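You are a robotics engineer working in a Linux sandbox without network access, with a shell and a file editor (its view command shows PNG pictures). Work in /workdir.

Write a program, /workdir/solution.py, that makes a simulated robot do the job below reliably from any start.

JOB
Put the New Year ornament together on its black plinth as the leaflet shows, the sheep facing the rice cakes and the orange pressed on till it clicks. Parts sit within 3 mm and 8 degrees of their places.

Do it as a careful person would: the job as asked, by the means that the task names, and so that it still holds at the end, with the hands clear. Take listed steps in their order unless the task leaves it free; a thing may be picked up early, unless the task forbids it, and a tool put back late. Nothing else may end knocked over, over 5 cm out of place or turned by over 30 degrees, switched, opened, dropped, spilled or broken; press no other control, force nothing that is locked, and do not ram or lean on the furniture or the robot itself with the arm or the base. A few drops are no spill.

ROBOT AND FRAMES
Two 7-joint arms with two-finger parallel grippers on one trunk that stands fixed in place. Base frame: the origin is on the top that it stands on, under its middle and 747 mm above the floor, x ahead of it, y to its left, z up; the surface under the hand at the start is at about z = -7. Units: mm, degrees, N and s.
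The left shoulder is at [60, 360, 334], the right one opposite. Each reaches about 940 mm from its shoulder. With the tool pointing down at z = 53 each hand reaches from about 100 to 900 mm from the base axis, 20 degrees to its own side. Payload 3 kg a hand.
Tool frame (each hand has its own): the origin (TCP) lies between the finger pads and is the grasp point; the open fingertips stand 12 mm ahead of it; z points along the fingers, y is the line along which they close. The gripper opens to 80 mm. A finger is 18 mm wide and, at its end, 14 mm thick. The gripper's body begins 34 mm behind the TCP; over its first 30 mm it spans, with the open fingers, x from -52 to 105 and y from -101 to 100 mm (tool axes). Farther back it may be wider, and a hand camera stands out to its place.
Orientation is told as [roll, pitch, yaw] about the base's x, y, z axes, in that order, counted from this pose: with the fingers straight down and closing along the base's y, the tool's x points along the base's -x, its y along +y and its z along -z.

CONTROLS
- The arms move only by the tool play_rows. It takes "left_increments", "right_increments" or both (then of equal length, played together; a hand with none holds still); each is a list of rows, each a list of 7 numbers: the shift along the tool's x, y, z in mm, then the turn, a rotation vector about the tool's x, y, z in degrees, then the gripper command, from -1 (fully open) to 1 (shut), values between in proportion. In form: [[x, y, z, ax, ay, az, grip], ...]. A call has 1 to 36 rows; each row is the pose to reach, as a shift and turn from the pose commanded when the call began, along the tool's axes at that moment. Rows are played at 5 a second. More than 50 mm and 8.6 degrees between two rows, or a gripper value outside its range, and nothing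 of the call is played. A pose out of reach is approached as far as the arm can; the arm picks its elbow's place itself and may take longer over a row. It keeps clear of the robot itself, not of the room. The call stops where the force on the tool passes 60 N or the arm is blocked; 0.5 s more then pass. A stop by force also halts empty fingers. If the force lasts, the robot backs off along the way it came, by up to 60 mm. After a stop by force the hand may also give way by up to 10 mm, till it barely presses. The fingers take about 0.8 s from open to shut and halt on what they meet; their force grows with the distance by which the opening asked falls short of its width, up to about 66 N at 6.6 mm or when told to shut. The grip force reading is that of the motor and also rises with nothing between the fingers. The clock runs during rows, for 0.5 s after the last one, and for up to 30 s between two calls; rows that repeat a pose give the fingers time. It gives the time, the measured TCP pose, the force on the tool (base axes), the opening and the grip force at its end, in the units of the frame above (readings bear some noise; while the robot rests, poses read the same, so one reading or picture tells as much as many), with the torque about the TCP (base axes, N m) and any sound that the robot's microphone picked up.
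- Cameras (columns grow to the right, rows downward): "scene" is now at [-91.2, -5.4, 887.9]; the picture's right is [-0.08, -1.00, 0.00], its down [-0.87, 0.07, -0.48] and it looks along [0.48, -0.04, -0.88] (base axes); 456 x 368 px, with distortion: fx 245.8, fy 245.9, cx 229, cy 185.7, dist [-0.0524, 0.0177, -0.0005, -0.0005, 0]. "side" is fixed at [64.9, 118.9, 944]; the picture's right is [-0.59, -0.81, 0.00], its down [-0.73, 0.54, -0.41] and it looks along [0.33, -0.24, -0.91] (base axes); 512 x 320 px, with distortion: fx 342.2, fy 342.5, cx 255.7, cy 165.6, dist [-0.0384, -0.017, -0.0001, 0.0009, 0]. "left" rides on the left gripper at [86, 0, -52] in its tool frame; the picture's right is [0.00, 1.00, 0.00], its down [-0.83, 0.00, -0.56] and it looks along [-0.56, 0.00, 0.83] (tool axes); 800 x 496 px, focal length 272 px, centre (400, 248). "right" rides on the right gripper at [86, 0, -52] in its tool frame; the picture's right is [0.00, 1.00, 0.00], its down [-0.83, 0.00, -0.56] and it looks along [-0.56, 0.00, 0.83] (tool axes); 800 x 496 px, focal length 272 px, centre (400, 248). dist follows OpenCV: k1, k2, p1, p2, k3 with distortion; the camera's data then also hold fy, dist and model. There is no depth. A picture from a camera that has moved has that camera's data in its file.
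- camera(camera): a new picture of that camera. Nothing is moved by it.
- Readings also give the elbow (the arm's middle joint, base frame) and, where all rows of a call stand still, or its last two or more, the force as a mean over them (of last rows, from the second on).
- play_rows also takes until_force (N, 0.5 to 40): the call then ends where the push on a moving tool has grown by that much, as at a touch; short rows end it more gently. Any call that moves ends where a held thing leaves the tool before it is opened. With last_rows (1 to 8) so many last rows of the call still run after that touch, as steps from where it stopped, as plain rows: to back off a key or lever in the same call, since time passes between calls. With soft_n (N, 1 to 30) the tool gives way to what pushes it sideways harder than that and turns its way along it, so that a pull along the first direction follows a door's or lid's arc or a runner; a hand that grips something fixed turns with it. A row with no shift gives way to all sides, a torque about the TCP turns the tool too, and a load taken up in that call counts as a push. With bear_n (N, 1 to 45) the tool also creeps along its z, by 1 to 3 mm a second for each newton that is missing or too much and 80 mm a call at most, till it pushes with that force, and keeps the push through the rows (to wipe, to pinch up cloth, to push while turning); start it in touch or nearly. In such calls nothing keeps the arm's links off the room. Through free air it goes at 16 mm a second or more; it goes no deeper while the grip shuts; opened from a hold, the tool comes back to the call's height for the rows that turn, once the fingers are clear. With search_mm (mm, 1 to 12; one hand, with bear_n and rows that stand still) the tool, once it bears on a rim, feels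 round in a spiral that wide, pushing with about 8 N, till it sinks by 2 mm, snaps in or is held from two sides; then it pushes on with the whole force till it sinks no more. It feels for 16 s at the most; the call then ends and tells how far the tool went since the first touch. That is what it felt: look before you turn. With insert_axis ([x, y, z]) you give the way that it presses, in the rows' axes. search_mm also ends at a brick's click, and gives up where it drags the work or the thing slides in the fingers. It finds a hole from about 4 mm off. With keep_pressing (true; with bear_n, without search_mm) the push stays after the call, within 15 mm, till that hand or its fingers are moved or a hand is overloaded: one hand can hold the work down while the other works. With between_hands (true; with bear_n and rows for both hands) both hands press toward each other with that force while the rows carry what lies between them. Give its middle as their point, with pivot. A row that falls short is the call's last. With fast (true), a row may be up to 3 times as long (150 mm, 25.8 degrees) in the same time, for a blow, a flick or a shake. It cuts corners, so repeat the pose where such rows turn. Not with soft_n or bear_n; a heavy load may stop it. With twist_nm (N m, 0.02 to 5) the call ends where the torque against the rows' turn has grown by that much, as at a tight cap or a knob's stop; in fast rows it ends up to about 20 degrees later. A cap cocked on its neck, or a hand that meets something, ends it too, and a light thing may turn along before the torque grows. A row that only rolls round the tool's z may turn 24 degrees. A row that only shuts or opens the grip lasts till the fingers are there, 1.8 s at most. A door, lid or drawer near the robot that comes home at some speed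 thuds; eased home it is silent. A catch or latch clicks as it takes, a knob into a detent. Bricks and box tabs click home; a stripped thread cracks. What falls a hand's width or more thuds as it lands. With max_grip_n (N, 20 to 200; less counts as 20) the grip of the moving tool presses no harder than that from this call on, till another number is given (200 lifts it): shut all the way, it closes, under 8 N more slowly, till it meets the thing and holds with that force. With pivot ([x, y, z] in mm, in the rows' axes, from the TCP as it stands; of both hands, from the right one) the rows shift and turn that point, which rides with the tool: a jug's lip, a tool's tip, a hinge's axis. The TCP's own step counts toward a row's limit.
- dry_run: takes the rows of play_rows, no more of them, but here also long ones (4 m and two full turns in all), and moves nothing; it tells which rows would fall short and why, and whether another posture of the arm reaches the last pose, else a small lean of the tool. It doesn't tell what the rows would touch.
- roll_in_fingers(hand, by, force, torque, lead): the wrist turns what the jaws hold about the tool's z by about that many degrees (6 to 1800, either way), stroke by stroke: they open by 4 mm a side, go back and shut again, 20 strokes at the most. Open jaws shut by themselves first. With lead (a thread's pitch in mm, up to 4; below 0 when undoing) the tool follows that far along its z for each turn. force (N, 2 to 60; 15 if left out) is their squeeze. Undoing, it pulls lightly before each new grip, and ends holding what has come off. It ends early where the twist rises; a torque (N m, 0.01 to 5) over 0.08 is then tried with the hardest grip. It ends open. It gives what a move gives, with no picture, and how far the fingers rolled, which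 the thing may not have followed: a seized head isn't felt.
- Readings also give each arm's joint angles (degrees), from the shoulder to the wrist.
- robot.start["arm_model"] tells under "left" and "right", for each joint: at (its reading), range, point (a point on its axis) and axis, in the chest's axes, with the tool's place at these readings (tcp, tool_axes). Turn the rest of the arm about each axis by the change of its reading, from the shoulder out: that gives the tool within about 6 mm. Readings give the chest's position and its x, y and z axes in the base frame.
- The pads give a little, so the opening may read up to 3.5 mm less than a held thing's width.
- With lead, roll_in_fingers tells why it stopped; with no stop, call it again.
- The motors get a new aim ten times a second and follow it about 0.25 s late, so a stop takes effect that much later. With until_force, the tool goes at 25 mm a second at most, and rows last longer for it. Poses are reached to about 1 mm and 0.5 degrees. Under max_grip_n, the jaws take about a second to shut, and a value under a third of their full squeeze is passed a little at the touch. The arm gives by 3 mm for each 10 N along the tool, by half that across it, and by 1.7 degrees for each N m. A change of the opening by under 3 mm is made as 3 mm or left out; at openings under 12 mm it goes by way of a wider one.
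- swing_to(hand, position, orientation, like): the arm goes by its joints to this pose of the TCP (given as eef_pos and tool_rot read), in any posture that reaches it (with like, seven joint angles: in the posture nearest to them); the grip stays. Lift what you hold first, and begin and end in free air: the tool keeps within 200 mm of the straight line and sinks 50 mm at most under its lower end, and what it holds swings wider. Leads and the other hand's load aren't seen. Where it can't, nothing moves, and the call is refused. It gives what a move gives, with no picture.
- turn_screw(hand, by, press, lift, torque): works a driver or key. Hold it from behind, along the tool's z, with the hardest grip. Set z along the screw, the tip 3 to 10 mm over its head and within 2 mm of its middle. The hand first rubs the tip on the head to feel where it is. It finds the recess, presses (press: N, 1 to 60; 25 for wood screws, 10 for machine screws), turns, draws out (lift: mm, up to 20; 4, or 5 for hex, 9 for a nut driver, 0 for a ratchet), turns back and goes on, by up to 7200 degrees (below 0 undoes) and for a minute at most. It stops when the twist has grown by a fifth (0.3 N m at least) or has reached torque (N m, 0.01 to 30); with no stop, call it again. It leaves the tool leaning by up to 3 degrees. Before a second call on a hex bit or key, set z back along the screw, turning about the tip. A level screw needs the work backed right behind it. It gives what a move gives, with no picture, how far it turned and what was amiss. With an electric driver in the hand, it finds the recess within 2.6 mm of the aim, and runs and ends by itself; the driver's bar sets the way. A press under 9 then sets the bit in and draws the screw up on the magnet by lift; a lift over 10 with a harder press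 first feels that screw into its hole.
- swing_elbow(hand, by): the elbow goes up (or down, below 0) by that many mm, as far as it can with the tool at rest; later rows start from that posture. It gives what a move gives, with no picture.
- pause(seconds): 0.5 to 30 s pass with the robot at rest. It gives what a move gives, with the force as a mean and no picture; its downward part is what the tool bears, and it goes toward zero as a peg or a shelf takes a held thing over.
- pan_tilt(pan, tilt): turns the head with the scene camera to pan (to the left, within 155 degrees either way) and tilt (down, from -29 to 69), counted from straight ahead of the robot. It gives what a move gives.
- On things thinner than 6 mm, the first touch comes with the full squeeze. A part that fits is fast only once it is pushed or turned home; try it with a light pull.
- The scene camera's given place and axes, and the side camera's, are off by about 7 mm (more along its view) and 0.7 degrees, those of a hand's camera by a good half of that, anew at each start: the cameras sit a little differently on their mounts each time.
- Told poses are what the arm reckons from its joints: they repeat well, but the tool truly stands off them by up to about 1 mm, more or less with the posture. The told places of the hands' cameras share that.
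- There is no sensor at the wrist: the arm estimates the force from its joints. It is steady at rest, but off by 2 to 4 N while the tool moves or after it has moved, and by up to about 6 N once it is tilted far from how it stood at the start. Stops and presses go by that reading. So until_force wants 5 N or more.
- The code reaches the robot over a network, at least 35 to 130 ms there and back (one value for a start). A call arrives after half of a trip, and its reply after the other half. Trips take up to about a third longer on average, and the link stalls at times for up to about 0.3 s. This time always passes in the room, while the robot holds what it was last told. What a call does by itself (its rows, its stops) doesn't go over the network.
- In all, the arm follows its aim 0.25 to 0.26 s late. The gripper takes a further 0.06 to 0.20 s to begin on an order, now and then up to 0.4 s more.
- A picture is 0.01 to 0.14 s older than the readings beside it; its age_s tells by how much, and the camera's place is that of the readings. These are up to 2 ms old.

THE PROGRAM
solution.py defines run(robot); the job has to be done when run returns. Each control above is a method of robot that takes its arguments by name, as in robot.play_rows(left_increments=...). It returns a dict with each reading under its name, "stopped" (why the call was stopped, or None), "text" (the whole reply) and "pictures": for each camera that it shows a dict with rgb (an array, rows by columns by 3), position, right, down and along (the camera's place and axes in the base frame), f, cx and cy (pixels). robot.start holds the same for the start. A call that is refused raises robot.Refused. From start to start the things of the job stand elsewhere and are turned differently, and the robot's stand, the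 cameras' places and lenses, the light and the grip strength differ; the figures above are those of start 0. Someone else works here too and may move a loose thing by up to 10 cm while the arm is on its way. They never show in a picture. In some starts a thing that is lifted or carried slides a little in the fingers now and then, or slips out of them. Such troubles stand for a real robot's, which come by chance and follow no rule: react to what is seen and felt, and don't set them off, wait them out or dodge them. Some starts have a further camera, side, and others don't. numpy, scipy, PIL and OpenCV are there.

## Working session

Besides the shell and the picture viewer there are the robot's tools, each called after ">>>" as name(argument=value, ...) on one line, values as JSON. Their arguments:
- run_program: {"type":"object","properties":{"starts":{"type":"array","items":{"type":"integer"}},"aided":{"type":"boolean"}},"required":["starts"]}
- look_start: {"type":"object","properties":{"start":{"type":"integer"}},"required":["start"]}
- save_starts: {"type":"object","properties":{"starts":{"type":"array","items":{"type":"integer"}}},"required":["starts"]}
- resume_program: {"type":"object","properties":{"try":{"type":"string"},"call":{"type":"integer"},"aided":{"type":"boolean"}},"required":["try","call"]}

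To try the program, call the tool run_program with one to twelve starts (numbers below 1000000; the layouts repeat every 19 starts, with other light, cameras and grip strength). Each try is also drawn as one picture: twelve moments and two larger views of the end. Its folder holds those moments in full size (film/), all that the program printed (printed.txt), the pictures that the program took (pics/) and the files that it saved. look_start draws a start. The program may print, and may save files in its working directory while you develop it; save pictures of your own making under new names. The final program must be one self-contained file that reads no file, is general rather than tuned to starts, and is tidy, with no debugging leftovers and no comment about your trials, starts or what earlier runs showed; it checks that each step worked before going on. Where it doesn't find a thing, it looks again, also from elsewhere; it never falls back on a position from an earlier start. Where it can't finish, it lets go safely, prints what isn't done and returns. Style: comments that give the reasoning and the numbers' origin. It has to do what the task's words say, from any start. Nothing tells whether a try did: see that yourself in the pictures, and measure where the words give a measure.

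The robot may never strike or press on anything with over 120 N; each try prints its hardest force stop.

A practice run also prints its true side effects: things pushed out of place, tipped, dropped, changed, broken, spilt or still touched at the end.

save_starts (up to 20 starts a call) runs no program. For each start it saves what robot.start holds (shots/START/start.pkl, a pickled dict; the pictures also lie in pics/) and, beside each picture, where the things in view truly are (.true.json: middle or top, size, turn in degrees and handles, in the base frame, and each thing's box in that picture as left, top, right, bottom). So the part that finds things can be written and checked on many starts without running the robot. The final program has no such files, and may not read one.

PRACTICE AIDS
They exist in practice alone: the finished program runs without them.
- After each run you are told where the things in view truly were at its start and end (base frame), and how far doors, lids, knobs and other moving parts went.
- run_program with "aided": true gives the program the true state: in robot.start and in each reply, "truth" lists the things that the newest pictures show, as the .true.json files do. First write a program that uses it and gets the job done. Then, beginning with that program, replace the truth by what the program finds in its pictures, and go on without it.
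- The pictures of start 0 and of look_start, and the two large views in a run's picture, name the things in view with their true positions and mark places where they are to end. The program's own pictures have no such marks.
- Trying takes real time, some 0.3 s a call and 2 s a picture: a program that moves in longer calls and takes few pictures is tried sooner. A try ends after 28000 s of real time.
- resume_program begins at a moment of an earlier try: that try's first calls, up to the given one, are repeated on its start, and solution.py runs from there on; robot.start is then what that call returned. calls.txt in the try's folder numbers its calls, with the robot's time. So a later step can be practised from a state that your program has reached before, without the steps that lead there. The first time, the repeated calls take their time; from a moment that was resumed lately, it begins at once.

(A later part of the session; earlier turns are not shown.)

```bash
cd /workdir && cat src/60_job.py
```

```text
# ---------------------------------------------------------------- the job

HIGH = 365.0  # a swing that begins this high stays over the leaflet
BLIND = 185.0  # and at this height the hand is over any part, seen or not
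ENTERED = 3.5  # a part that is this far below a socket's rim is past its chamfer
# Where a part that met a rim is tried next, round by round. It is least sure along the tool's x, which the camera looks along.
MISSES = [[(0, 0), (1.2, 0), (-1.2, 0), (0, 1.2), (0, -1.2), (2.5, 0), (-2.5, 0)],
          [(0, 0), (2, 1.3), (-2, -1.3), (2, -1.3), (-2, 1.3)],
          [(0, 0), (4, 0), (-4, 0), (0, 2.4), (0, -2.4)]]
TRIES = 14  # looks, detours and tries for one step


def sits(step, errors):
    """Whether these measures, taken together, put a step's part well within the job's 3 mm and 8 degrees of its seat.
    No socket holds a bamboo's yaw, which a picture tells to about 3 degrees."""
    errors = [(error[:3, 3], turn_of(error)) for error in errors if error is not None]
    shift, turn = np.median(errors, 0) if errors else np.full((2, 3), np.inf)
    return norm(shift) < 2.4 and norm(turn[:2] if step.name in ROUND else turn) < (4.5 if step.name == 'bamboo' else 6)


class Job:
    def __init__(self, robot):
        self.robot, self.scene = robot, Scene()
        self.arms = [Arm(robot, side) for side in SIDE]
        self.busy = None  # the arm that is over the table
        self.tried = []  # the hands' poses at the grips that were tried in this step
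        self.unsure = False  # whether something has gone wrong since the last look round
        self.clicked = self.leaning = False  # whether the orange has clicked, and whether the screen leans in its slot
        self.touches = collections.Counter()  # how often each of those two was pressed or righted in its place

    # ---- getting about

    def rise(self, arm):
        """Take the hand up from among the things, and upright if there is room for that."""
        if arm.pose[2, 3] > HIGH - 10:
            return
        planner, (x, y, _) = Planner(self.scene, leeway=1.5), arm.pose[:3, 3] - arm.shoulder
        bearing, out = np.clip(np.degrees(np.arctan2(y, x)), -50, 50), np.clip(np.hypot(x, y), 380, 560)
        above = raised(arm.pose, HIGH - arm.pose[2, 3])
        spot = (*(arm.shoulder + carry(spin(bearing), (out, 0, 0)))[:2], HIGH)
        goals = [tool_pose(spot, unfold(above)[3] + turn) for turn in (0, 45, -45)] + [frame(spot - above[:3, 3]) @ above]
        for goal in goals:
            way = planner.route(arm, arm.joints, arm.pose, goal, arm.gap, arm.held)
            if way and arm.gets_along(way[0]):
                return arm.travel(*way[0])
        # Hemmed in: straight up as far as the robot lets it, and once it is over everything, away from the robot.
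        arm.play(line(arm.pose, above))
        if BLIND < arm.pose[2, 3] < HIGH - 10:
            arm.play(line(arm.pose, frame((330 - arm.pose[0, 3], -arm.pose[1, 3] / 2, 0)) @ arm.pose))
            arm.play(line(arm.pose, raised(arm.pose, HIGH - arm.pose[2, 3])))

    def park(self):
        if self.busy:
            self.rise(self.busy)
            self.busy.swing(PARKED)
            self.busy = None

    def employ(self, arm, joints):
        """Bring that arm over the table, with the other out of its way."""
        self.rise(arm) if self.busy is arm else self.park()
        self.busy = arm
        arm.swing(joints)

    def way_to(self, arm, goal, lowest=0.0):
        """The legs of a way to that pose, or None. An empty hand may first swing to a fresh posture."""
        planner = Planner(self.scene)
        for joints in [None] * (self.busy is arm) + ([] if arm.held else list(planner.postures(arm, goal))):
            if joints is not None:
                if not planner.route(arm, joints, arm.model.forward(joints)[0], goal, OPEN, None, lowest):
                    continue
                self.employ(arm, joints)
            way = planner.route(arm, arm.joints, arm.pose, goal, OPEN, arm.held, lowest)
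            if way and arm.gets_along(way[0]):
                return way[0]

    def approach(self, arm, legs):
        """Follow a route, making sure before the way down that nothing there has been moved."""
        arm.travel(*legs[:2])
        view, held = arm.look(), arm.held
        if held and self.watch_held(arm, view) and norm(arm.held.middle - held.middle) > 15:
            raise Trouble(f'the {held.name} has slid in the fingers')
        for thing in self.recheck([view]):
            raise Trouble(f'the {thing.name} has been moved')
        arm.travel(legs[2])

    # ---- looking

    def look_at(self, arm, target, distance, yaw=0.0, pitch=34.0):
        """A picture of the target, from farther off if need be, or None where the arm can't get there.
        At this pitch the camera looks straight down."""
        pose = spin(yaw) @ frame(turn=(0, pitch, 0)) @ DOWN
        for way in distance, distance + 100:
            pose[:3, 3] = np.array((*target[:2], self.scene.table + 20)) - pose[:3, :3] @ (CAMERA + way * SIGHT)
            legs = self.way_to(arm, pose, BLIND)
            if legs:
                arm.travel(legs[0])
                arm.opening = arm.opening if arm.held else OPEN
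                arm.travel(*legs[1:])
                return arm.look()

    def sweep(self, arm, places, distance):
        """Pictures from over these places, which are told for the left arm and mirrored for the right."""
        views = [self.look_at(arm, (x, y * SIDE[arm.side]), distance) for x, y in places]
        return [view for view in views if view]

    def handiest(self, place):
        return min(self.arms, key=lambda arm: stretch_cost(arm, tool_pose((*place[:2], 200))) - 0.3 * (arm is self.busy))

    def calibrate(self, arm, calibration):
        """Find the plinth with this hand's camera, and measure it from several sides."""
        scene = self.scene
        for attempt in range(5):
            arm.mount_error = np.eye(4)
            views = self.sweep(arm, [(370 - 25 * attempt, 200 - 25 * attempt), (370 - 25 * attempt, -30)], 400)
            scene.leaflet = scene.leaflet or scene.find('leaflet', scene.chart(views, ((450, 0), (350, 450)), 6), (-150, -30))[1]
            scene.plinth = scene.find('plinth', scene.chart(views, ((340, 0), (240, 340)), 4))[1]
            for turn, pitch, distance in (0, 34, 270), (-85, 0, 230), (0, 0, 230), (85, 0, 230):
                views.append(self.look_at(arm, scene.plinth.middle, distance, turn + (10 * attempt - 45) * SIDE[arm.side], pitch))
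            plinth = calibration.add([view for view in views if view], scene.plinth.pose)
            if plinth:
                scene.resize(calibration.unknowns[0])
                scene.plinth, scene.table = plinth, plinth.pose[2, 3]
                return
        raise Trouble('the plinth was not found')

    def survey(self):
        """Find the leaflet, the plinth and the parts."""
        scene, calibration, overview = self.scene, Calibration(), []
        for arm in self.arms:
            arm.move(raised(arm.pose, max(0, HIGH - arm.pose[2, 3])))
        for arm in self.arms:
            arm.swing(PARKED)
        for arm in self.arms:
            self.calibrate(arm, calibration)
            overview += self.sweep(arm, [(340, 30), (400, 200), (400, 380)], 300)
        scene.leaflet = scene.settle(scene.grounded(scene.leaflet), overview, [])[1]
        scene.find_missing(overview)
        if scene.missing():
            self.search_table(0)

    def search_table(self, attempt):
        """Look all over the table for missing parts, from other places at each attempt."""
        places = [(x + 25 * (attempt % 3), y + 40 * (attempt % 4)) for x, y in ((260, -20), (400, 0), (440, 180), (400, 380))]
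        views = [view for arm in sorted(self.arms, key=lambda arm: arm is not self.busy) for view in self.sweep(arm, places, 280)]
        self.recheck(views)
        self.scene.find_missing(views)

    def look_round(self):
        """After a mishap: see what has changed round the hand, and find again what is missing there."""
        scene, arm = self.scene, self.busy or self.arms[0]
        near = np.clip(arm.pose[:2, 3], (200, -480), (560, 480))
        attitude = (unfold(arm.pose)[3], 10) if arm.held else (0, 34)  # what is held isn't swung about
        arm = arm if arm.held else self.handiest(near)
        views = [self.look_at(arm, near + shift, 300, *attitude) for shift in ((0, 60), (0, -60), (-50, 0))]
        views = [view for view in views if view]
        self.recheck(views)
        if views and not arm.held:
            scene.find_missing(views, (near, (230, 230)))
        self.unsure = bool(arm.held) and len(scene.missing()) > 1  # that has to wait till the hand is empty

    def recheck(self, views):
        """Follow the plinth if it has been moved, and forget what the pictures show to be gone from its place."""
        scene, gone = self.scene, []
        for thing in [scene.plinth] + scene.trays + scene.loose:
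            others = scene.others(thing)
            seeing = [view for view in views if view.shows(view.project(thing.middle), 15) and norm(view.pose[:3, 3] - thing.middle) < 400]
            score, shown = support(thing, seeing, others)
            if shown > 60 and score < DOUBTED:
                score, seen = scene.pin_down(thing, seeing, others)
                if score > SURE:
                    scene.move_plinth(seen.pose) if thing is scene.plinth else setattr(thing, 'pose', seen.pose)
                elif score < FOUND:
                    gone.append(thing)
        if scene.plinth in gone:
            score, plinth = scene.find('plinth', scene.chart(views, (scene.plinth.middle[:2], (240, 240)), 4))
            if score > FOUND:
                scene.move_plinth(plinth.pose)
        scene.trays = [tray for tray in scene.trays if tray not in gone]
        scene.loose = [part for part in scene.loose if part not in gone]
        return gone

    def watch_held(self, arm, view, felt=()):
        """Measure how the part sits in the fingers; it may have slid down between the pads, or turned there.
        Among many guesses one may fit by chance, so a slide has to fit clearly better, unless it was felt too."""
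        others, part, view.held = self.scene.others(), arm.held, []
        down = -arm.pose[2, :3] * (1, 0, 1)

        def fitted(ways, turns, slack, reach, along=down, hold=arm.holds[-1]):
            guesses = [part.at(arm.pose @ frame(np.multiply(along, way), turn) @ hold) for way in ways for turn in turns]
            return best_fit(guesses, [view], slack, reach, others, arm.pose)

        straight, snug, loose = [(0, 0, 0)], (0.8, 0.7, 0.7, 0.7, 1, 1.5), (1, 0.7, 2, 1.5, 1.5, 1.5)
        room = carry(arm.pose @ arm.holds[-1], part.shape.corners)[:, 2].max() - fingertips(arm.pose, arm.gap)
        score, seen = fitted([0], straight, snug, 5)
        slides = [(0.02, fitted(felt, straight, loose, 6))] if felt else []
        slides += [(CHANCE, fitted([0], straight, snug, 5, hold=hold)) for hold in arm.holds[-3:-1]]  # in case a slide was none
        slides.append((0.1, fitted(np.arange(3, np.clip(room, 4, 36), 4), straight, loose, 6)))
        if part.name in ('bamboo', 'orange') or room < 12:  # the pads don't square these
            slides.append((CLEARLY, fitted([0], [(tilt, 0, 0) for tilt in (-4, 4, -11, 11)], (0.8, 0.7, 0.7, 3, 1, 1.5), 5)))
        if part.name == 'sheep':  # it is held by its round back, and nods as it creeps down
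            slides.append((CLEARLY, fitted([2.5], [(0, -3, 0), (0, 3, 0)], (1.2, 0.7, 1.5, 1, 3, 1.5), 6)))
        if part.name == 'screen' and felt:  # it is seen edge on, so a fit hardly moves it lengthwise
            slides.append((CLEARLY, fitted((-4.5, -3, -1.5, 1.5, 3, 4.5), straight, snug, 5, (1, 0, 0))))
        if score < SURE:
            turns = [(0, turn, 0) for turn in (-10, 10, -22, 22)]
            slides.append((max(0.15, 0.45 - score), fitted((0, 5, 11), turns, (3, 0.7, 3, 1, 6, 2), 8)))
        unmoved, shown = seen, support(seen, [view], others)[1]
        for gain, (slid_score, slid) in slides:
            # A guess that hides much of its outline behind the fingers has proved so much less.
            slid_score = DOUBTED + (slid_score - DOUBTED) * min(1, 1.3 * support(slid, [view], others)[1] / (shown + 1))
            if slid_score > max(score + gain, FOUND):
                score, seen = slid_score, slid
        arm.held, view.held = seen.at(inv(arm.pose) @ seen.pose), [seen]
        if seen is not unmoved:
            arm.holds.append(arm.held.pose)
        self.scene.backs[part.name] = seen.pose[:3, 1]
        return score

    def watch_plinth(self, view, step):
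        """Measure the plinth, which is light and may have been nudged. The fit may tilt it a little to take up
        the camera's errors, so it is levelled again about the place where the step's part enters."""
        scene = self.scene
        score, plinth = scene.pin_down(scene.grounded(scene.plinth), [view], scene.others(scene.plinth), 8)
        if score > FOUND:
            entry = (step.seat + step.depth * UP) * scene.scale
            scene.move_plinth(frame(carry(plinth.pose, entry)) @ spin(heading(plinth.pose)) @ frame(-entry))
        return score

    def misfit(self, step, view):
        """How that step's part stands off its seat in a picture, or None if it isn't seen there."""
        scene, part = self.scene, self.scene.placed[step]
        self.watch_plinth(view, step)
        leans, yaws = (0, -3.5, 3.5) if step.name in RACKS else [0], (0, -15, 15, -30, 30) if step.name == 'bamboo' else [0]
        guesses = [part.at(part.pose @ frame(turn=(lean, 0, yaw))) for lean in leans for yaw in yaws]
        score, seen = best_fit(guesses, [view], (0.7, 0.7, 2, 3, 3, 12), 5, scene.others(part), part.pose, CHANCE)
        twisted = step.name == 'bamboo' and scene.best_twin(seen, [view], scene.others(part))[0] > score + CLEARLY
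        return inv(part.pose) @ seen.pose if score > FOUND and not twisted else None

    def front_view(self, turn):
        """A picture of the ornament, taken that many degrees round from its front."""
        plinth = self.scene.plinth
        return self.look_at(self.handiest(plinth.middle), plinth.middle, 250, heading(plinth.pose) + 90 + turn, 0)

    def verify(self, step, views):
        """Make sure that a part sits in its place, looking from other sides while that is in doubt.
        If it doesn't, it counts as loose again: on its socket's rim, or somewhere yet to be found."""
        scene, views, errors = self.scene, list(views), [self.misfit(step, view) for view in views]
        further = filter(None, map(self.front_view, (0, 60, -60)))
        while not sits(step, errors) and (view := next(further, None)):
            self.recheck([view])
            views.append(view)
            errors.append(self.misfit(step, view))
        if sits(step, errors):
            if step.name == 'screen':
< truncated lines 257-265 >
...    raise Trouble(f'the {step.name} does not sit in its place')

    # ---- handling

    def fetch(self, part, goals, depth, askew=False):
        """Take a part in a grip that gets it to one of the goals; False if there is no such grip."""
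        picks = Planner(self.scene, part).picks(self.arms, part, goals, depth, self.tried, askew=askew)
        for pick in itertools.islice(picks, 8):
            self.employ(pick.arm, pick.joints)
            if pick.arm.gets_along(pick.legs + pick.rest):
                self.tried.append((pick.arm, pick.tool))
                self.take(part, pick)
                return True
        return False

    def take(self, part, pick):
        """Grip a part and lift it."""
        scene, arm, grip = self.scene, pick.arm, pick.grip
        arm.opening = pick.opening
        self.approach(arm, pick.legs)
        scene.loose.remove(part)  # whatever goes wrong from here on, it has to be found anew
        views = []
        for way in 30, 25:
            views.append(arm.look())
            score, seen = scene.pin_down(part, views, scene.others(), 4)
            if min(score, support(seen, views[-1:], scene.others())[0] + 0.1) < FOUND or norm(seen.middle - part.middle) > 8:
                raise Trouble(f'the {part.name} is not where it was')
            if scene.best_twin(seen, views, scene.others())[0] > score + CLEARLY:
                raise Trouble(f'the {part.name} is turned another way than it seemed')
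            tool = seen.pose @ inv(part.pose) @ pick.tool
            arm.move(backed(tool, way), 20)
        if arm.feel(tool, step=3) < 3:
            arm.pinch()
        if arm.opening or not grip.width - 5 < arm.gap < pick.opening - SPARE + 2:  # the pads give by up to 3.5 mm
            self.let_go(arm)
            raise Trouble(f'the fingers did not get round the {part.name}')
        # The pads centre the part and square it; what the hand is off in their plane remains.
        error = inv(arm.pose) @ tool
        arm.holds = [frame(error[:3, 3] * (1, 0, 1), turn_of(error) * (0, 1, 0)) @ inv(grip.pose)]
        arm.held, arm.width = part.at(arm.holds[0]), arm.gap
        arm.move(scene.lifted(arm.pose, part), 8)
        self.watch_held(arm, arm.look())
        if apart(inv(arm.held.pose), grip.pose)[0] > (10 if part.name == 'screen' else 4.5):  # too little hold is left
            if self.set_down(arm, tool @ inv(grip.pose), max((arm.pose @ arm.held.pose - seen.pose)[2, 3] - 6, 0)):
                raise Trouble(f'the {part.name} slid in the fingers as it was lifted')

    def let_go(self, arm):
        arm.held = None
        arm.grip(arm.opening or arm.gap + 1 + RELEASE)
        arm.move(backed(arm.pose, HOVER), 15)

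    def bring(self, arm, goals, depth):
        """Carry the held part to over one of the goals, by way of another posture if need be.
        Gives that goal, or None if there is no way in this grip."""
        planner, grip = Planner(self.scene, leeway=1.5), Grip(inv(arm.held.pose), arm.gap + 1, 0)
        options = planner.placings(arm, arm.held, grip, goals, depth)
        for joints in [None] + [joints for _, goal in options[:2] for joints in planner.postures(arm, goal @ grip.pose)]:
            if joints is not None:
                if not any(planner.carries(arm, joints, arm.model.forward(joints)[0], arm.held, grip, options, depth)):
                    continue
                self.employ(arm, joints)
            for goal, legs, rest in planner.carries(arm, arm.joints, arm.pose, arm.held, grip, options, depth):
                if arm.gets_along(legs + rest):
                    self.approach(arm, legs)
                    return goal

    def aim(self, arm, step, goal):
        """Line the held part up just over its socket, with both in one picture so that the camera's errors
        cancel. Gives the goal as it is seen now, or None if the way has to be planned anew."""
        scene = self.scene
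        offset, planned = inv(scene.seat(step)) @ goal, goal @ inv(arm.held.pose)
        for closer in True, False:
            view = arm.look()
            self.watch_held(arm, view)
            if self.watch_plinth(view, step) < DOUBTED:
                raise Trouble('the plinth is not where it was')
            goal = scene.seat(step) @ offset
            tool = goal @ inv(arm.held.pose)
            way, turn = apart(tool, planned)
            if way > 8 or turn > 4:
                return None
            if closer:
                arm.feel(raised(tool, step.depth * scene.scale + 6), step=4)
        return goal

    def lower(self, arm, goal, depth, misses=MISSES[0]):
        """Let the held part down into a socket that deep; True if it went in. Where it meets the rim, a round part
        is rubbed about on it. That would turn any other in the fingers, so those are tried a little to each side."""
        name, start, entered = arm.held.name, arm.pose, max(depth - ENTERED, 3)

        def short():
            return (arm.pose @ arm.held.pose - goal)[2, 3]

        for x, y in misses[:1] if name in ROUND else misses:
            tool = frame(carry(spin(unfold(start)[3]), (x, y, 0))) @ goal @ inv(arm.held.pose)
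            if apart(tool, start)[1] > 5:  # it has turned in the fingers, and the hand may not have room to follow
                break
            arm.place(raised(tool, np.clip(depth + 2, short() - 6, short())))
            arm.feel(raised(tool, -1.5))
            if short() > 2.5:  # it may have slid down in the fingers, and so be at the bottom or on the rim
                self.watch_held(arm, arm.look(), [way for way in (short(), short() - depth) if way > 2.5])
            if name in ROUND and short() > entered:
                arm.search(4)
            if 2 < short() < entered:  # it is in, but rubs
                arm.feel(raised(arm.pose, -short() - 3), 18)
            if short() < (4 if name in RACKS else entered):  # a board that is barely in would topple
                return True
            arm.move(raised(arm.pose, max(depth - short(), 0) + 4), 5)
        return False

    def press(self, arm, forces):
        """Push down with each of these forces till the orange clicks; the stop comes some 8 N late."""
        for force in forces:
            if not arm.clicked:
                arm.feel(raised(arm.pose, -5 - 0.4 * force), force)  # the arm gives by 0.3 mm a newton
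        self.clicked = arm.clicked

    def reach_over(self, step, height, yaws, gap):
        """Bring an empty hand over a part that is in its place, and make sure that it still is. Gives the arm and
        a pose at that height on the part where there is room for the hand with that gap."""
        part = self.scene.placed[step]
        planner, stances = Planner(self.scene, part), [tool_pose((0, 0, height), yaw) for yaw in yaws]
        options = [(planner.stance_cost(part.pose @ stance, gap, part) + stretch_cost(arm, part.pose @ stance), arm, stance)
                   for arm in self.arms for stance in stances]
        for _, arm, stance in sorted((option for option in options if option[0] < np.inf), key=lambda option: option[0]):
            legs = self.way_to(arm, raised(part.pose @ stance, 50))
            if legs:
                self.approach(arm, legs)
                if sits(step, [self.misfit(step, arm.look())]):
                    return arm, part.pose @ stance
                self.verify(step, [])
        raise Trouble(f'no hand gets over the {step.name}')

    def press_from_above(self, step):
        """The click takes up to 42 N, which is more than a grip passes on; so push with the shut fingertips."""
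        arm, tool = self.reach_over(step, self.scene.shapes[step.name].corners[:, 2].max() + 12, range(0, 360, 30), 0)
        arm.clicked = False
        arm.grip(0)
        arm.place(raised(tool, 8))
        arm.feel(raised(tool, -4))
        self.press(arm, (25, 40, 40))
        arm.move(raised(arm.pose, HOVER), 15)
        arm.grip(OPEN)
        self.verify(step, [arm.look()])

    def straighten(self, step):
        """A jolt tips the screen against the side of its slot, which takes its middle 4 mm off. A pinch rights it."""
        arm, tool = self.reach_over(step, 106 * self.scene.scale, (0, 180), 34)
        arm.grip(34)
        if arm.feel(tool, step=3) < 3:
            arm.place(tool)
            arm.pinch()
        self.let_go(arm)
        self.verify(step, [arm.look()])

    def insert(self, arm, step):
        """Put the held part into its socket or on the peg and let go; or set it down if that fails in this grip."""
        scene, part, depth = self.scene, arm.held, step.depth * self.scene.scale
        arm.clicked = False
        for misses in MISSES:
            goal = self.bring(arm, scene.goals(step), depth)
            if goal is None:
                break
            try:
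                goal = self.aim(arm, step, goal)
                if goal is None or not self.lower(arm, goal, depth, misses):
                    continue
                if step.name == 'orange':
                    self.press(arm, [22])
            except Slip as slip:  # from right over its place, it may well have dropped into it
                print(slip)
            scene.placed[step] = part.at(scene.seat(step))
            self.let_go(arm)
            return self.verify(step, [arm.look()])
        known = list(scene.loose)
        self.put_down(arm, scene.seat(step))
        scene.loose = [other for other in scene.loose if other in known]  # it may have been seen wrongly
        raise Trouble(f'the {step.name} would not go in from this grip')

    def set_down(self, arm, goal, depth):
        """Lower the held part to a resting place right under it and let go; False if something is in the way."""
        scene, part = self.scene, arm.held.at(goal)
        arm.feel(raised(goal @ inv(arm.held.pose), depth + 6), step=4)
        if not self.lower(arm, goal, depth):
            return False
        self.let_go(arm)
        score, seen = scene.pin_down(part, [arm.look()], scene.others())
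        if score > FOUND and goal[2, 2] > 0.95:
            scene.loose.append(seen)
        else:  # it may have rolled or toppled
            self.unsure = True
        return True

    def put_down(self, arm, seat, goals=None):
        """Carry the held part to one of the goals and set it down, or else wherever this grip allows."""
        scene, depth = self.scene, RACK_DEPTH * self.scene.scale
        anywhere = Planner(scene).waypoints(arm.held.at(arm.pose @ arm.held.pose), seat)
        for goals in itertools.chain([goals] if goals else [], anywhere):
            goal = self.bring(arm, goals, depth)
            if goal is not None:
                view = arm.look()
                self.watch_held(arm, view)
                for tray in scene.trays:
                    if tray.name == arm.held.name + ' tray':  # a rack has to be hit to a millimetre
                        seen = scene.grounded(scene.pin_down(tray, [view], scene.others(tray), 4)[1])
                        goal, tray.pose = seen.pose @ inv(tray.pose) @ goal, seen.pose
                if self.set_down(arm, goal, depth):
                    return
        raise Trouble(f'there is no place to set the {arm.held.name} down')

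    # ---- the steps

    def is_done(self, step):
        amiss = {'screen': self.leaning, 'orange': not self.clicked}.get(step.name)
        return step in self.scene.placed and not (amiss and self.touches[step] < 4)

    def advance(self, step, attempt):
        """Do the next thing that a step needs: find its part, make it fit to be taken, put it in, or touch it up."""
        scene, arm, seat = self.scene, self.busy, self.scene.seat(step)
        if step in scene.placed:
            self.touches[step] += 1
            return self.straighten(step) if step.name == 'screen' else self.press_from_above(step)
        if arm and arm.held:
            return self.insert(arm, step) if arm.held.name == step.name else self.put_down(arm, seat)
        parts = [part for part in scene.loose if part.name == step.name]
        for part in parts:
            if self.fetch(part, scene.goals(step), step.depth * scene.scale):
                return self.insert(self.busy, step)
        for part in parts:
            for other, goals in Planner(scene, part).detours(self.arms, part, step):
                if self.fetch(other, goals, RACK_DEPTH * scene.scale, askew=True):
                    return self.put_down(self.busy, seat, goals)
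        scene.loose = [part for part in scene.loose if part not in parts]  # they may have been seen wrongly
        self.search_table(attempt)

    def do(self, step):
        """One step of the leaflet, taken up again from how things are after any mishap."""
        self.tried = []
        for attempt in range(TRIES):
            try:
                if self.unsure:
                    self.look_round()
                self.advance(step, attempt)
            except (Trouble, self.robot.Refused) as trouble:
                print(f'{step.name}: {trouble}')
                self.unsure = True
            if self.is_done(step):
                return
        raise Trouble(f'the {step.name} could not be put in its place')

    def inspect(self):
        """See that no later step has upset an earlier one; True if all is well. The clicked orange holds the cakes."""
        views = [view for view in map(self.front_view, (35, -35)) if view]
        self.recheck(views)
        for step in STEPS:
            if step.name not in ROUND:
                self.verify(step, views)
        return all(map(self.is_done, STEPS))

    def assemble(self):
        self.survey()
        for _ in range(5):
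            for step in STEPS:
                if not self.is_done(step):
                    self.do(step)
            try:
                if self.inspect():
                    return
            except (Trouble, self.robot.Refused) as trouble:
                print(f'Inspection: {trouble}')
                self.unsure = True
        raise Trouble('the ornament did not pass the inspection')

    def finish(self):
        """Leave with empty hands, clear of the work."""
        arm = self.busy
        try:
            if arm and arm.held:
                self.put_down(arm, self.scene.plinth.pose)
        except Trouble:
            if arm.held:
                arm.feel(raised(arm.pose, self.scene.table - arm.pose[2, 3]))
                self.let_go(arm)
        self.park()


def run(robot):
    job, faults = Job(robot), []
    for stage in job.assemble, job.finish:
        try:
            stage()
        except Exception as error:  # whatever it was, the hands have to let go safely
            faults.append(str(error))
    faults += [f'the {step.name} is not in its place' for step in STEPS if step not in job.scene.placed]
    if not job.clicked:
        faults.append('the orange was not heard to click')
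    print('Not done: ' + '; '.join(faults) if faults else 'The ornament is together.')
```

```bash
cd /workdir && cat src/00_head.py src/20_kit.py src/45_scene.py; sed -n 252,268p src/60_job.py
```

```text
"""Put the New Year ornament together on its plinth, in the leaflet's order.

The hands' cameras are first calibrated on the plinth, which also gives the kit's size and the table's height.
Everything else is found by laying models of the kit on their pictures. One arm works at a time: it takes a part
in a grip that has room both where the part lies and at its seat, lines it up with part and socket in one picture,
and lets it down by feel. Each step is then checked in a picture, and taken up again from how things are if a part
has slipped, has been moved or doesn't sit.
"""


# ---------------------------------------------------------------- the kit
# Sizes are those of the kit at full size, measured in pictures from many sides; all its parts share one
# scale, which is measured at each start. A model stands on z = 0 with its front to -y, as in the leaflet.

def cane(x, y, height):
    """A bamboo cane and its slanted cut, which faces the front."""
    stem, cut = lathe([(5.2, 30), (5.2, height)], (x, y), 12), lathe([(4.2, height - 1), (4.2, height + 0.1)], (x, y), 12)
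    for points in stem[12:], cut:
        points[:, 2] += 1.28 * (points[:, 1] - y)
    return [('green', stem), ('cream', cut)]


def cake(radius, height):
    profile = [(radius - 4, 0), (radius, 5), (radius, height - 8), (radius - 3.5, height - 2.6), (radius * 0.44, height)]
    return [('white', lathe(profile, sides=32)), ('dark', lathe([(4.2, -0.05), (4.2, height + 0.05)], sides=16))]


def board(half, height):
    """A board 6 mm thick, chamfered at its foot."""
    return np.vstack([box(half, 3.06, (1.8, height)), box(half - 1.8, 1.2, (0, 1.8))])


def disc(profile, at):
    """A lathed piece whose axis runs from front to back."""
    return lathe(profile, sides=16)[:, [0, 2, 1]] + at


def painted(paint, pieces):
    return [(paint, piece) for piece in pieces]


USUAL_SCALE, USUAL_TABLE = 0.965, -5.0  # the middles of the ranges of that scale and of the table's height
SLAB, STAND, PEG = 20, 52, 104  # heights of the plinth's top, of its offering stand and of the peg
FLOOR = 6  # and of a tray's floor
MODELS = {
    'plinth': [('black', box(108.7, 64, (0, SLAB))),
               *painted('red', walls((0, 54), (50.3, 3.3), 4.15, (SLAB, 31.8))),
               *painted('red', ring((-83, 26), 16.25, 19.75, (SLAB, 29)) + ring((83, 26), 16.25, 19.75, (SLAB, 29))),
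               *painted('red', walls((-78, -40), (14.2, 3.3), 4.15, (SLAB, 31.8))),
               *painted('red', walls((78, -40), (16.3, 11.3), 3.15, (SLAB, 26.8))),
               *[(paint, box(half, (-12 - half, -12 + half), z)) for paint, half, z in (
                   ('wood', 24, (SLAB, 48.4)), ('wood', 39.2, (48.4, STAND - 0.1)), ('red', 35.85, (50, STAND)),
                   ('white', 31.1, (50, STAND + 0.1)))],
               ('wood', lathe([(3.95, STAND), (3.95, PEG - 1.5), (2.9, PEG)], (0, -12), 16))],
    'screen': [('black', board(50, 114.5)), ('gloss', box(50, 3.06, (114.5, 114.6))), ('gold', box(47.2, 3.11, (3, 112))),
               ('red', disc([(16.2, -3.16), (16.2, 3.16)], (0, 0, 90.5)))],
    'bamboo': [('wood', lathe([(16, 0), (16, 34)])), ('pine', lathe([(15.2, 34), (15.6, 36), (9, 41)])),
               *[('dark', lathe([(16.2, z - 0.6), (16.2, z + 0.6)])) for z in (14.5, 26.5)],
               *cane(0, 6, 73.8), *cane(-5.2, -3, 59.9), *cane(5.2, -3, 59.9)],
    'large cake': cake(28, 23),
    'small cake': cake(22, 19),
    'orange': [('orange', lathe([(10, 0), (15, 6), (15, 16.2), (7.7, 24)])),
               ('pine', lathe([(3, 23), (3, 24.5)], sides=12)), ('hole', lathe([(4.1, -0.05), (4.1, 1)], sides=12))],
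    'sign': [('wood', board(14, 63.6))],
    'sheep': [('black', box(15.7, 10.7, (0, 8))), ('white', lump((1.2, 0, 20.7), (16.7, 11.3, 11.1), 0.49)),
              ('wood', lump((-16.4, 0, 31.8), (8.2, 7.2, 7.9), 0.6)), ('red', lump((1.3, 0, 25.1), (3.7, 10.6, 6.9), 0.13)),
              *[('gold', disc([(4.2, -1.5), (5.2, 0), (4.2, 1.5)], (-12, y, 35.2))) for y in (-8.5, 8.5)]],
    'tray': painted('grey', [box(86, 96, (0, FLOOR)), *walls((0, 0), (86, 96), 4, (0, 11))]),
    # The leaflet is an A3 sheet on an easel, of the same size with any kit.
    'leaflet': [('paper', np.array([[x, y, z] for x in (-210, 210) for y, z in ((-96, 5), (-94, 5), (52, 263), (54, 263))]))],
    'easel': [('paper', np.array([[x, y, z] for x in (-210, 210) for y, z in ((-98, 0), (-98, 7), (50, 266), (56, 266), (96, 0))]))]}
RACKS = {'screen': (20, 65, FLOOR), 'sign': (40, 50, FLOOR)}  # where on their trays these two stand
RACK_DEPTH = 18
for part, half in ('screen', 51), ('sign', 15):
    MODELS[part + ' tray'] = MODELS['tray'] + painted('grey', walls(RACKS[part][:2], (half, 3.8), 4.3, (FLOOR, FLOOR + RACK_DEPTH)))

# The ways that a loose part can lie, as rotation vectors; the first is upright.
ON_SIDE = [(0, 90, 0), (0, -90, 0), (90, 0, 0), (-90, 0, 0)]
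RESTS = {'screen': [(0, 0, 0), (90, 0, 0)], 'sign': [(0, 0, 0), (90, 0, 0)],
         'large cake': [(0, tilt, 0) for tilt in (0, 90, 180)], 'small cake': [(0, tilt, 0) for tilt in (0, 90, 180)],
         'orange': [(0, tilt, 0) for tilt in (0, 50, 90, 137, 180)],  # the flats of its profile
         'bamboo': [(0, 0, 0), *ON_SIDE],
         'sheep': [(0, 0, 0), *ON_SIDE, (0, 165, 0)]}
ROUND = ('large cake', 'small cake', 'orange')
# Poses that a part may be mistaken for: a bamboo's three canes look much alike, and so do a round part's two ends.
TWINS = {'bamboo': [spin(a) for a in range(30, 360, 30)],
         **{name: [frame((0, 0, 2 * waist), (180, 0, 0))] for name, waist in zip(ROUND, (11, 9, 11.6))}}

# The leaflet's steps: the part, its seat on the plinth, and how far over the seat its socket or the peg begins.
Step = collections.namedtuple('Step', 'name seat depth')
STEPS = [Step('screen', (0, 54, SLAB), 12), Step('bamboo', (-83, 26, SLAB), 9), Step('bamboo', (83, 26, SLAB), 9),
         Step('large cake', (0, -12, STAND), PEG - STAND), Step('small cake', (0, -12, 75), PEG - 75),
         Step('orange', (0, -12, 94), PEG - 94), Step('sign', (-78, -40, SLAB), 12), Step('sheep', (78, -40, SLAB), 7)]

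# Where a part may be pinched: a point between the pads, the yaws of the hand (0 closes from front to back),
# and a cost for a hold that is less sure. The pads always meet a part squarely, or they would squeeze it out.
PINCHES = {'screen': [((0, 0, 88), (0, 180), 0), ((0, 0, 98), (0, 180), 0.6)],
           'sign': [((0, 0, 53), (0, 180), 0), ((0, 0, 53), (90, 270), 0.5), ((0, 0, 33), (90, 270), 1.5)],
           # Its three canes lie still between the pads only with two against one; else they may roll.
           'bamboo': [((0, 0, 52), (60, 120, 240, 300), 0), ((0, 0, 52), (0, 180), 1), ((0, 0, 52), range(30, 360, 60), 1.3),
                      ((0, 0, 24), range(0, 360, 15), 0.1)],
           'large cake': [((0, 0, 11), [0], 0)], 'small cake': [((0, 0, 9), [0], 0)], 'orange': [((0, 0, 12), [0], 0)],
           'sheep': [((2, 0, 23), (0, 180), 0), ((0, 0, 27), (90, 270), 0.5)]}


# ---------------------------------------------------------------- what is where

WHOLE_TABLE = (370, 0), (290, 640)  # middle and half size of the part of the table that the arms work on


def turned(name, pose, step=15):
    """The poses that look like this one."""
    return np.array([pose @ spin(a) for a in (range(0, 360, step) if name in ROUND else [0])])


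def likelihood(found):
    """For comparing fits: parts mostly stand upright, so another rest has to fit a little better."""
    score, thing = found
    return score + 0.03 * (thing.pose[2, 2] > 0.95)


class Scene:
    """The table and the things on it, as last seen."""

    def __init__(self):
        self.table = USUAL_TABLE
        self.leaflet = self.plinth = None
        self.trays, self.loose = [], []
        self.placed = {}  # the part of each step that is done
        self.backs = {}  # where each part's back last pointed
        self.resize(USUAL_SCALE)

    def resize(self, scale):
        self.scale = scale
        self.shapes = {name: Shape(model, 1 if name in ('leaflet', 'easel') else scale) for name, model in MODELS.items()}

    def new(self, name, turn=(0, 0, 0), floor=0.0):
        """A thing turned like that, with its lowest point that far over the table."""
        shape, pose = self.shapes[name], frame(turn=turn)
        return Thing(name, shape, raised(pose, self.table + floor - carry(pose, shape.corners)[:, 2].min()))

    def others(self, *things):
        return [t for t in (self.plinth, *self.trays, *self.loose, *self.placed.values()) if t and t not in things]

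    def seat(self, step):
        return self.plinth.pose @ frame(np.multiply(step.seat, self.scale))

    def goals(self, step):
        """The poses in which a part may be let go at its seat, each with a cost."""
        seat = self.seat(step)
        goals = [(0, pose) for pose in turned(step.name, seat)]
        if step.name == 'sheep':
            # The bamboo behind it is in the way of an upright hand. Tipped forward on its front edge by up
            # to 14 degrees, the sheep's base still fits its shallow socket, and falls back into it.
            edge = frame((0, -10.7 * self.scale, 0))
            goals += [(1 + tip / 10, seat @ frame((0, 0.5, 0)) @ edge @ frame(turn=(tip, 0, 0)) @ inv(edge)) for tip in (8, 11, 14)]
        return goals

    def lifted(self, tool, part):
        """Where the hand goes with a part that it has just gripped: out of any rack or socket, or off the peg."""
        on_peg = norm(carry(inv(self.plinth.pose), part.middle)[:2] - np.multiply((0, -12), self.scale)) < 10
        return raised(tool, 65 if on_peg else 30)

    def missing(self):
        """The names of the parts whose places aren't known."""
        wanted = collections.Counter(step.name for step in STEPS)
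        return list((wanted - collections.Counter(part.name for part in self.others())).elements())

    def move_plinth(self, pose):
        for part in self.placed.values():
            part.pose = pose @ inv(self.plinth.pose) @ part.pose
        self.plinth.pose = pose

    def grounded(self, thing):
        """The thing let down on to the table or, if it is a part, on to what is under most of its middle."""
        eye = np.array((*thing.middle[:2], self.table + 1000))
        rays = np.array(list(itertools.product((-9, 0, 9), (-9, 0, 9), [-1000])), float)
        bases = [t for t in self.others() if t not in self.loose] if thing.name in RESTS else []
        drop = np.percentile(np.min([base.cast(eye, rays)[0] for base in bases] + [np.ones(9)], 0), 75)
        return thing.at(raised(thing.pose, eye[2] - 1000 * drop - thing.bottom))

    def settle(self, thing, views, others, off=6.0, shift=(0, 0, 0)):
        """Fit a resting thing that is up to off mm out; gives its support and the thing."""
        views = sorted((v for v in views if v.shows(v.project(thing.middle), -thing.shape.radius)),
                       key=lambda v: norm(v.pose[:3, 3] - thing.middle))[:4]
        if not views:
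            return 0, thing
        axis = thing.pose[:3, 2]
        rolls = thing.name in ('bamboo', *ROUND) and abs(axis[2]) < 0.3
        tilt = 0.3 if abs(axis[2]) > 0.99 else 4
        pivot, roll = frame(thing.middle) @ spin(np.degrees(np.arctan2(axis[1], axis[0]))), 30 if rolls else tilt
        if thing.name in RACKS and axis[2] > 0.99:  # a board may lean in its rack
            pivot, roll = thing.pose, 2
        slack = off, off, 0.6, roll, tilt, 12 * min(1, 50 / thing.shape.radius)
        reach = np.clip(off * views[0].focal / norm(views[0].pose[:3, 3] - thing.middle), 3, 14)
        return fit(thing, views, slack, reach, others, pivot, shift)

    def pin_down(self, thing, views, others, off=6.0):
        """Like settle. But an edge may be taken for its neighbour, so a poor fit is begun again from all round."""
        fits = [self.settle(thing, views, others, min(off, 4))]
        if 'tray' in thing.name:  # set off by its rim's thickness, it still fits fairly
            fits += [self.settle(thing.at(fits[0][1].pose @ frame((x, y, 0))), views, others, 2)
                     for x in (-4, 0, 4) for y in (-4, 0, 4) if x or y]
        if fits[0][0] < SURE:
            fits += [self.settle(thing, views, others, 0.75 * off, carry(spin(a), (0, off, 0))) for a in range(0, 360, 60)]
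        return best_of(fits, CHANCE)

    def best_twin(self, thing, views, others):
        """Like settle, for the best of the poses that the thing may have been mistaken for and its own."""
        poses = [thing.pose @ twin for twin in [np.eye(4), *TWINS.get(thing.name, [])]]
        return max((self.settle(thing.at(pose), views, others, 3) for pose in poses), key=likelihood)

    def chart(self, views, area=WHOLE_TABLE, step=3.0, blind=()):
        """A map of that part of the table, leaving out the leaflet, which has pictures of all the parts."""
        return Map(views, (*area[0], self.table), np.array(area[1]), step, [t for t in (self.leaflet, *blind) if t])

    def find(self, name, chart, yaws=(-180, 180), floor=0.0):
        """The likeliest place on the chart for one more thing of that name, lying any way, and its support."""
        others, finds = [o for o in self.others() if not o.name == name == 'plinth'], []
        taken = [o.middle for o in others if (o.name in RESTS) == (name in RESTS)]
        solids = [self.plinth] if name in RESTS else []
        for turn in RESTS.get(name, [(0, 0, 0)]):
            thing = self.new(name, turn, floor)
            step = min(30, np.degrees(1.5 * chart.step / np.abs(thing.shape.corners[:, :2]).max()))
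            turns = np.zeros(1) if name in ROUND and turn[1] % 180 == 0 else np.arange(*yaws, step)
            guesses = [t for t in map(self.grounded, chart.search(thing, turns, 14))
                       if all(norm(t.middle - middle) > 18 for middle in taken) and all(t.distance(o) > -7 for o in solids)]
            fits = [self.settle(t, chart.views, others, 2 * chart.step) for t in guesses[:5 if finds else 10]]
            if fits:
                best = best_of(fits)[1]
                best = self.pin_down(self.grounded(best), chart.views, others, 1.5 * chart.step)[1]
                finds.append(self.best_twin(best, chart.views, others))
                if finds[-1][0] > SURE and name not in ROUND:  # those look much the same either way up
                    break
        return max(finds, key=likelihood, default=(0, None))

    def find_tray(self, chart):
        """Add a tray, turned so that its rack fits, with the screen or the sign that stands in that rack."""
        score, tray = self.find('tray', chart, (0, 180))
        if score < DOUBTED:
            return
        # It is only 20 mm longer than wide, so a quarter turn about any of its corners fits two of its sides as well.
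        across = best_of([self.settle(tray.at(tray.pose @ frame((x, y, 0), (0, 0, 90))), chart.views, self.others(), 5)
                          for x in (-10, 0, 10) for y in (-10, 0, 10)])[1]
        options = []
        for name, tray, turn in itertools.product(RACKS, (tray, across), (0, 180)):
            if all(other.name != name + ' tray' for other in self.trays):
                whole = Thing(name + ' tray', self.shapes[name + ' tray'], tray.pose @ spin(turn))
                whole = self.settle(whole, chart.views, self.others(), 4)[1]
                score, part = self.settle(self.racked(whole), chart.views, self.others() + [whole], 2)
                options.append((score + 2 * support(whole, chart.views, self.others() + [part])[0], whole, part))
        _, whole, part = best_of(options)
        self.backs.setdefault(part.name, part.pose[:3, 1])
        self.trays.append(self.grounded(self.pin_down(self.grounded(whole), chart.views, self.others() + [part], 3)[1]))

    def racked(self, tray):
        name = tray.name.split()[0]
        return Thing(name, self.shapes[name], tray.pose @ frame(np.multiply(RACKS[name], self.scale)))

    def find_missing(self, views, area=WHOLE_TABLE):
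        """Look in the pictures for whatever has no known place. The plinth's colours are much like the
        parts', so it comes last."""
        chart = self.chart(views, area, blind=[self.plinth, *self.placed.values()])
        for _ in range(2 - len(self.trays)):
            self.find_tray(chart)
        for name in self.missing():
            for score, part in self.candidates(name, chart):
                if score > FOUND:
                    if name in RACKS and part.pose[:3, 1] @ self.backs.get(name, UP) < 0:  # its two faces look the same
                        part = part.at(part.pose @ spin(180))
                    self.loose.append(part)
                    break

    def candidates(self, name, chart):
        """Places for a part with their supports: in its rack, anywhere on the chart, and close by or on the plinth."""
        for tray in self.trays:
            if tray.name == name + ' tray':
                yield self.pin_down(self.racked(tray), chart.views, self.others(), 2)
        yield self.find(name, chart, floor=FLOOR / 2)
        chart = self.chart(chart.views, (self.plinth.middle[:2], (190, 190)))
        score, part = best_of([self.find(name, chart, floor=floor) for floor in (0, SLAB, STAND)])
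        yield score - 0.08, part
            self.recheck([view])
            views.append(view)
            errors.append(self.misfit(step, view))
        if sits(step, errors):
            if step.name == 'screen':
                self.leaning = min(angle_between(error[:3, 2], UP) for error in errors if error is not None) > 1.6
            return
        part = scene.placed.pop(step)
        guesses = [part.at(part.pose @ frame((0, 0, height), turn)) for height in np.arange(0, step.depth + 4, 6)
                   for turn in ((0, 0, 0), (15, 0, 0), (-15, 0, 0), (0, 15, 0), (0, -15, 0))]
        score, seen = best_fit(guesses, views[-3:], (4, 4, 4, 8, 8, 12), 8, scene.others())
        if score > FOUND:
            scene.loose.append(seen)
        raise Trouble(f'the {step.name} does not sit in its place')

    # ---- handling
```

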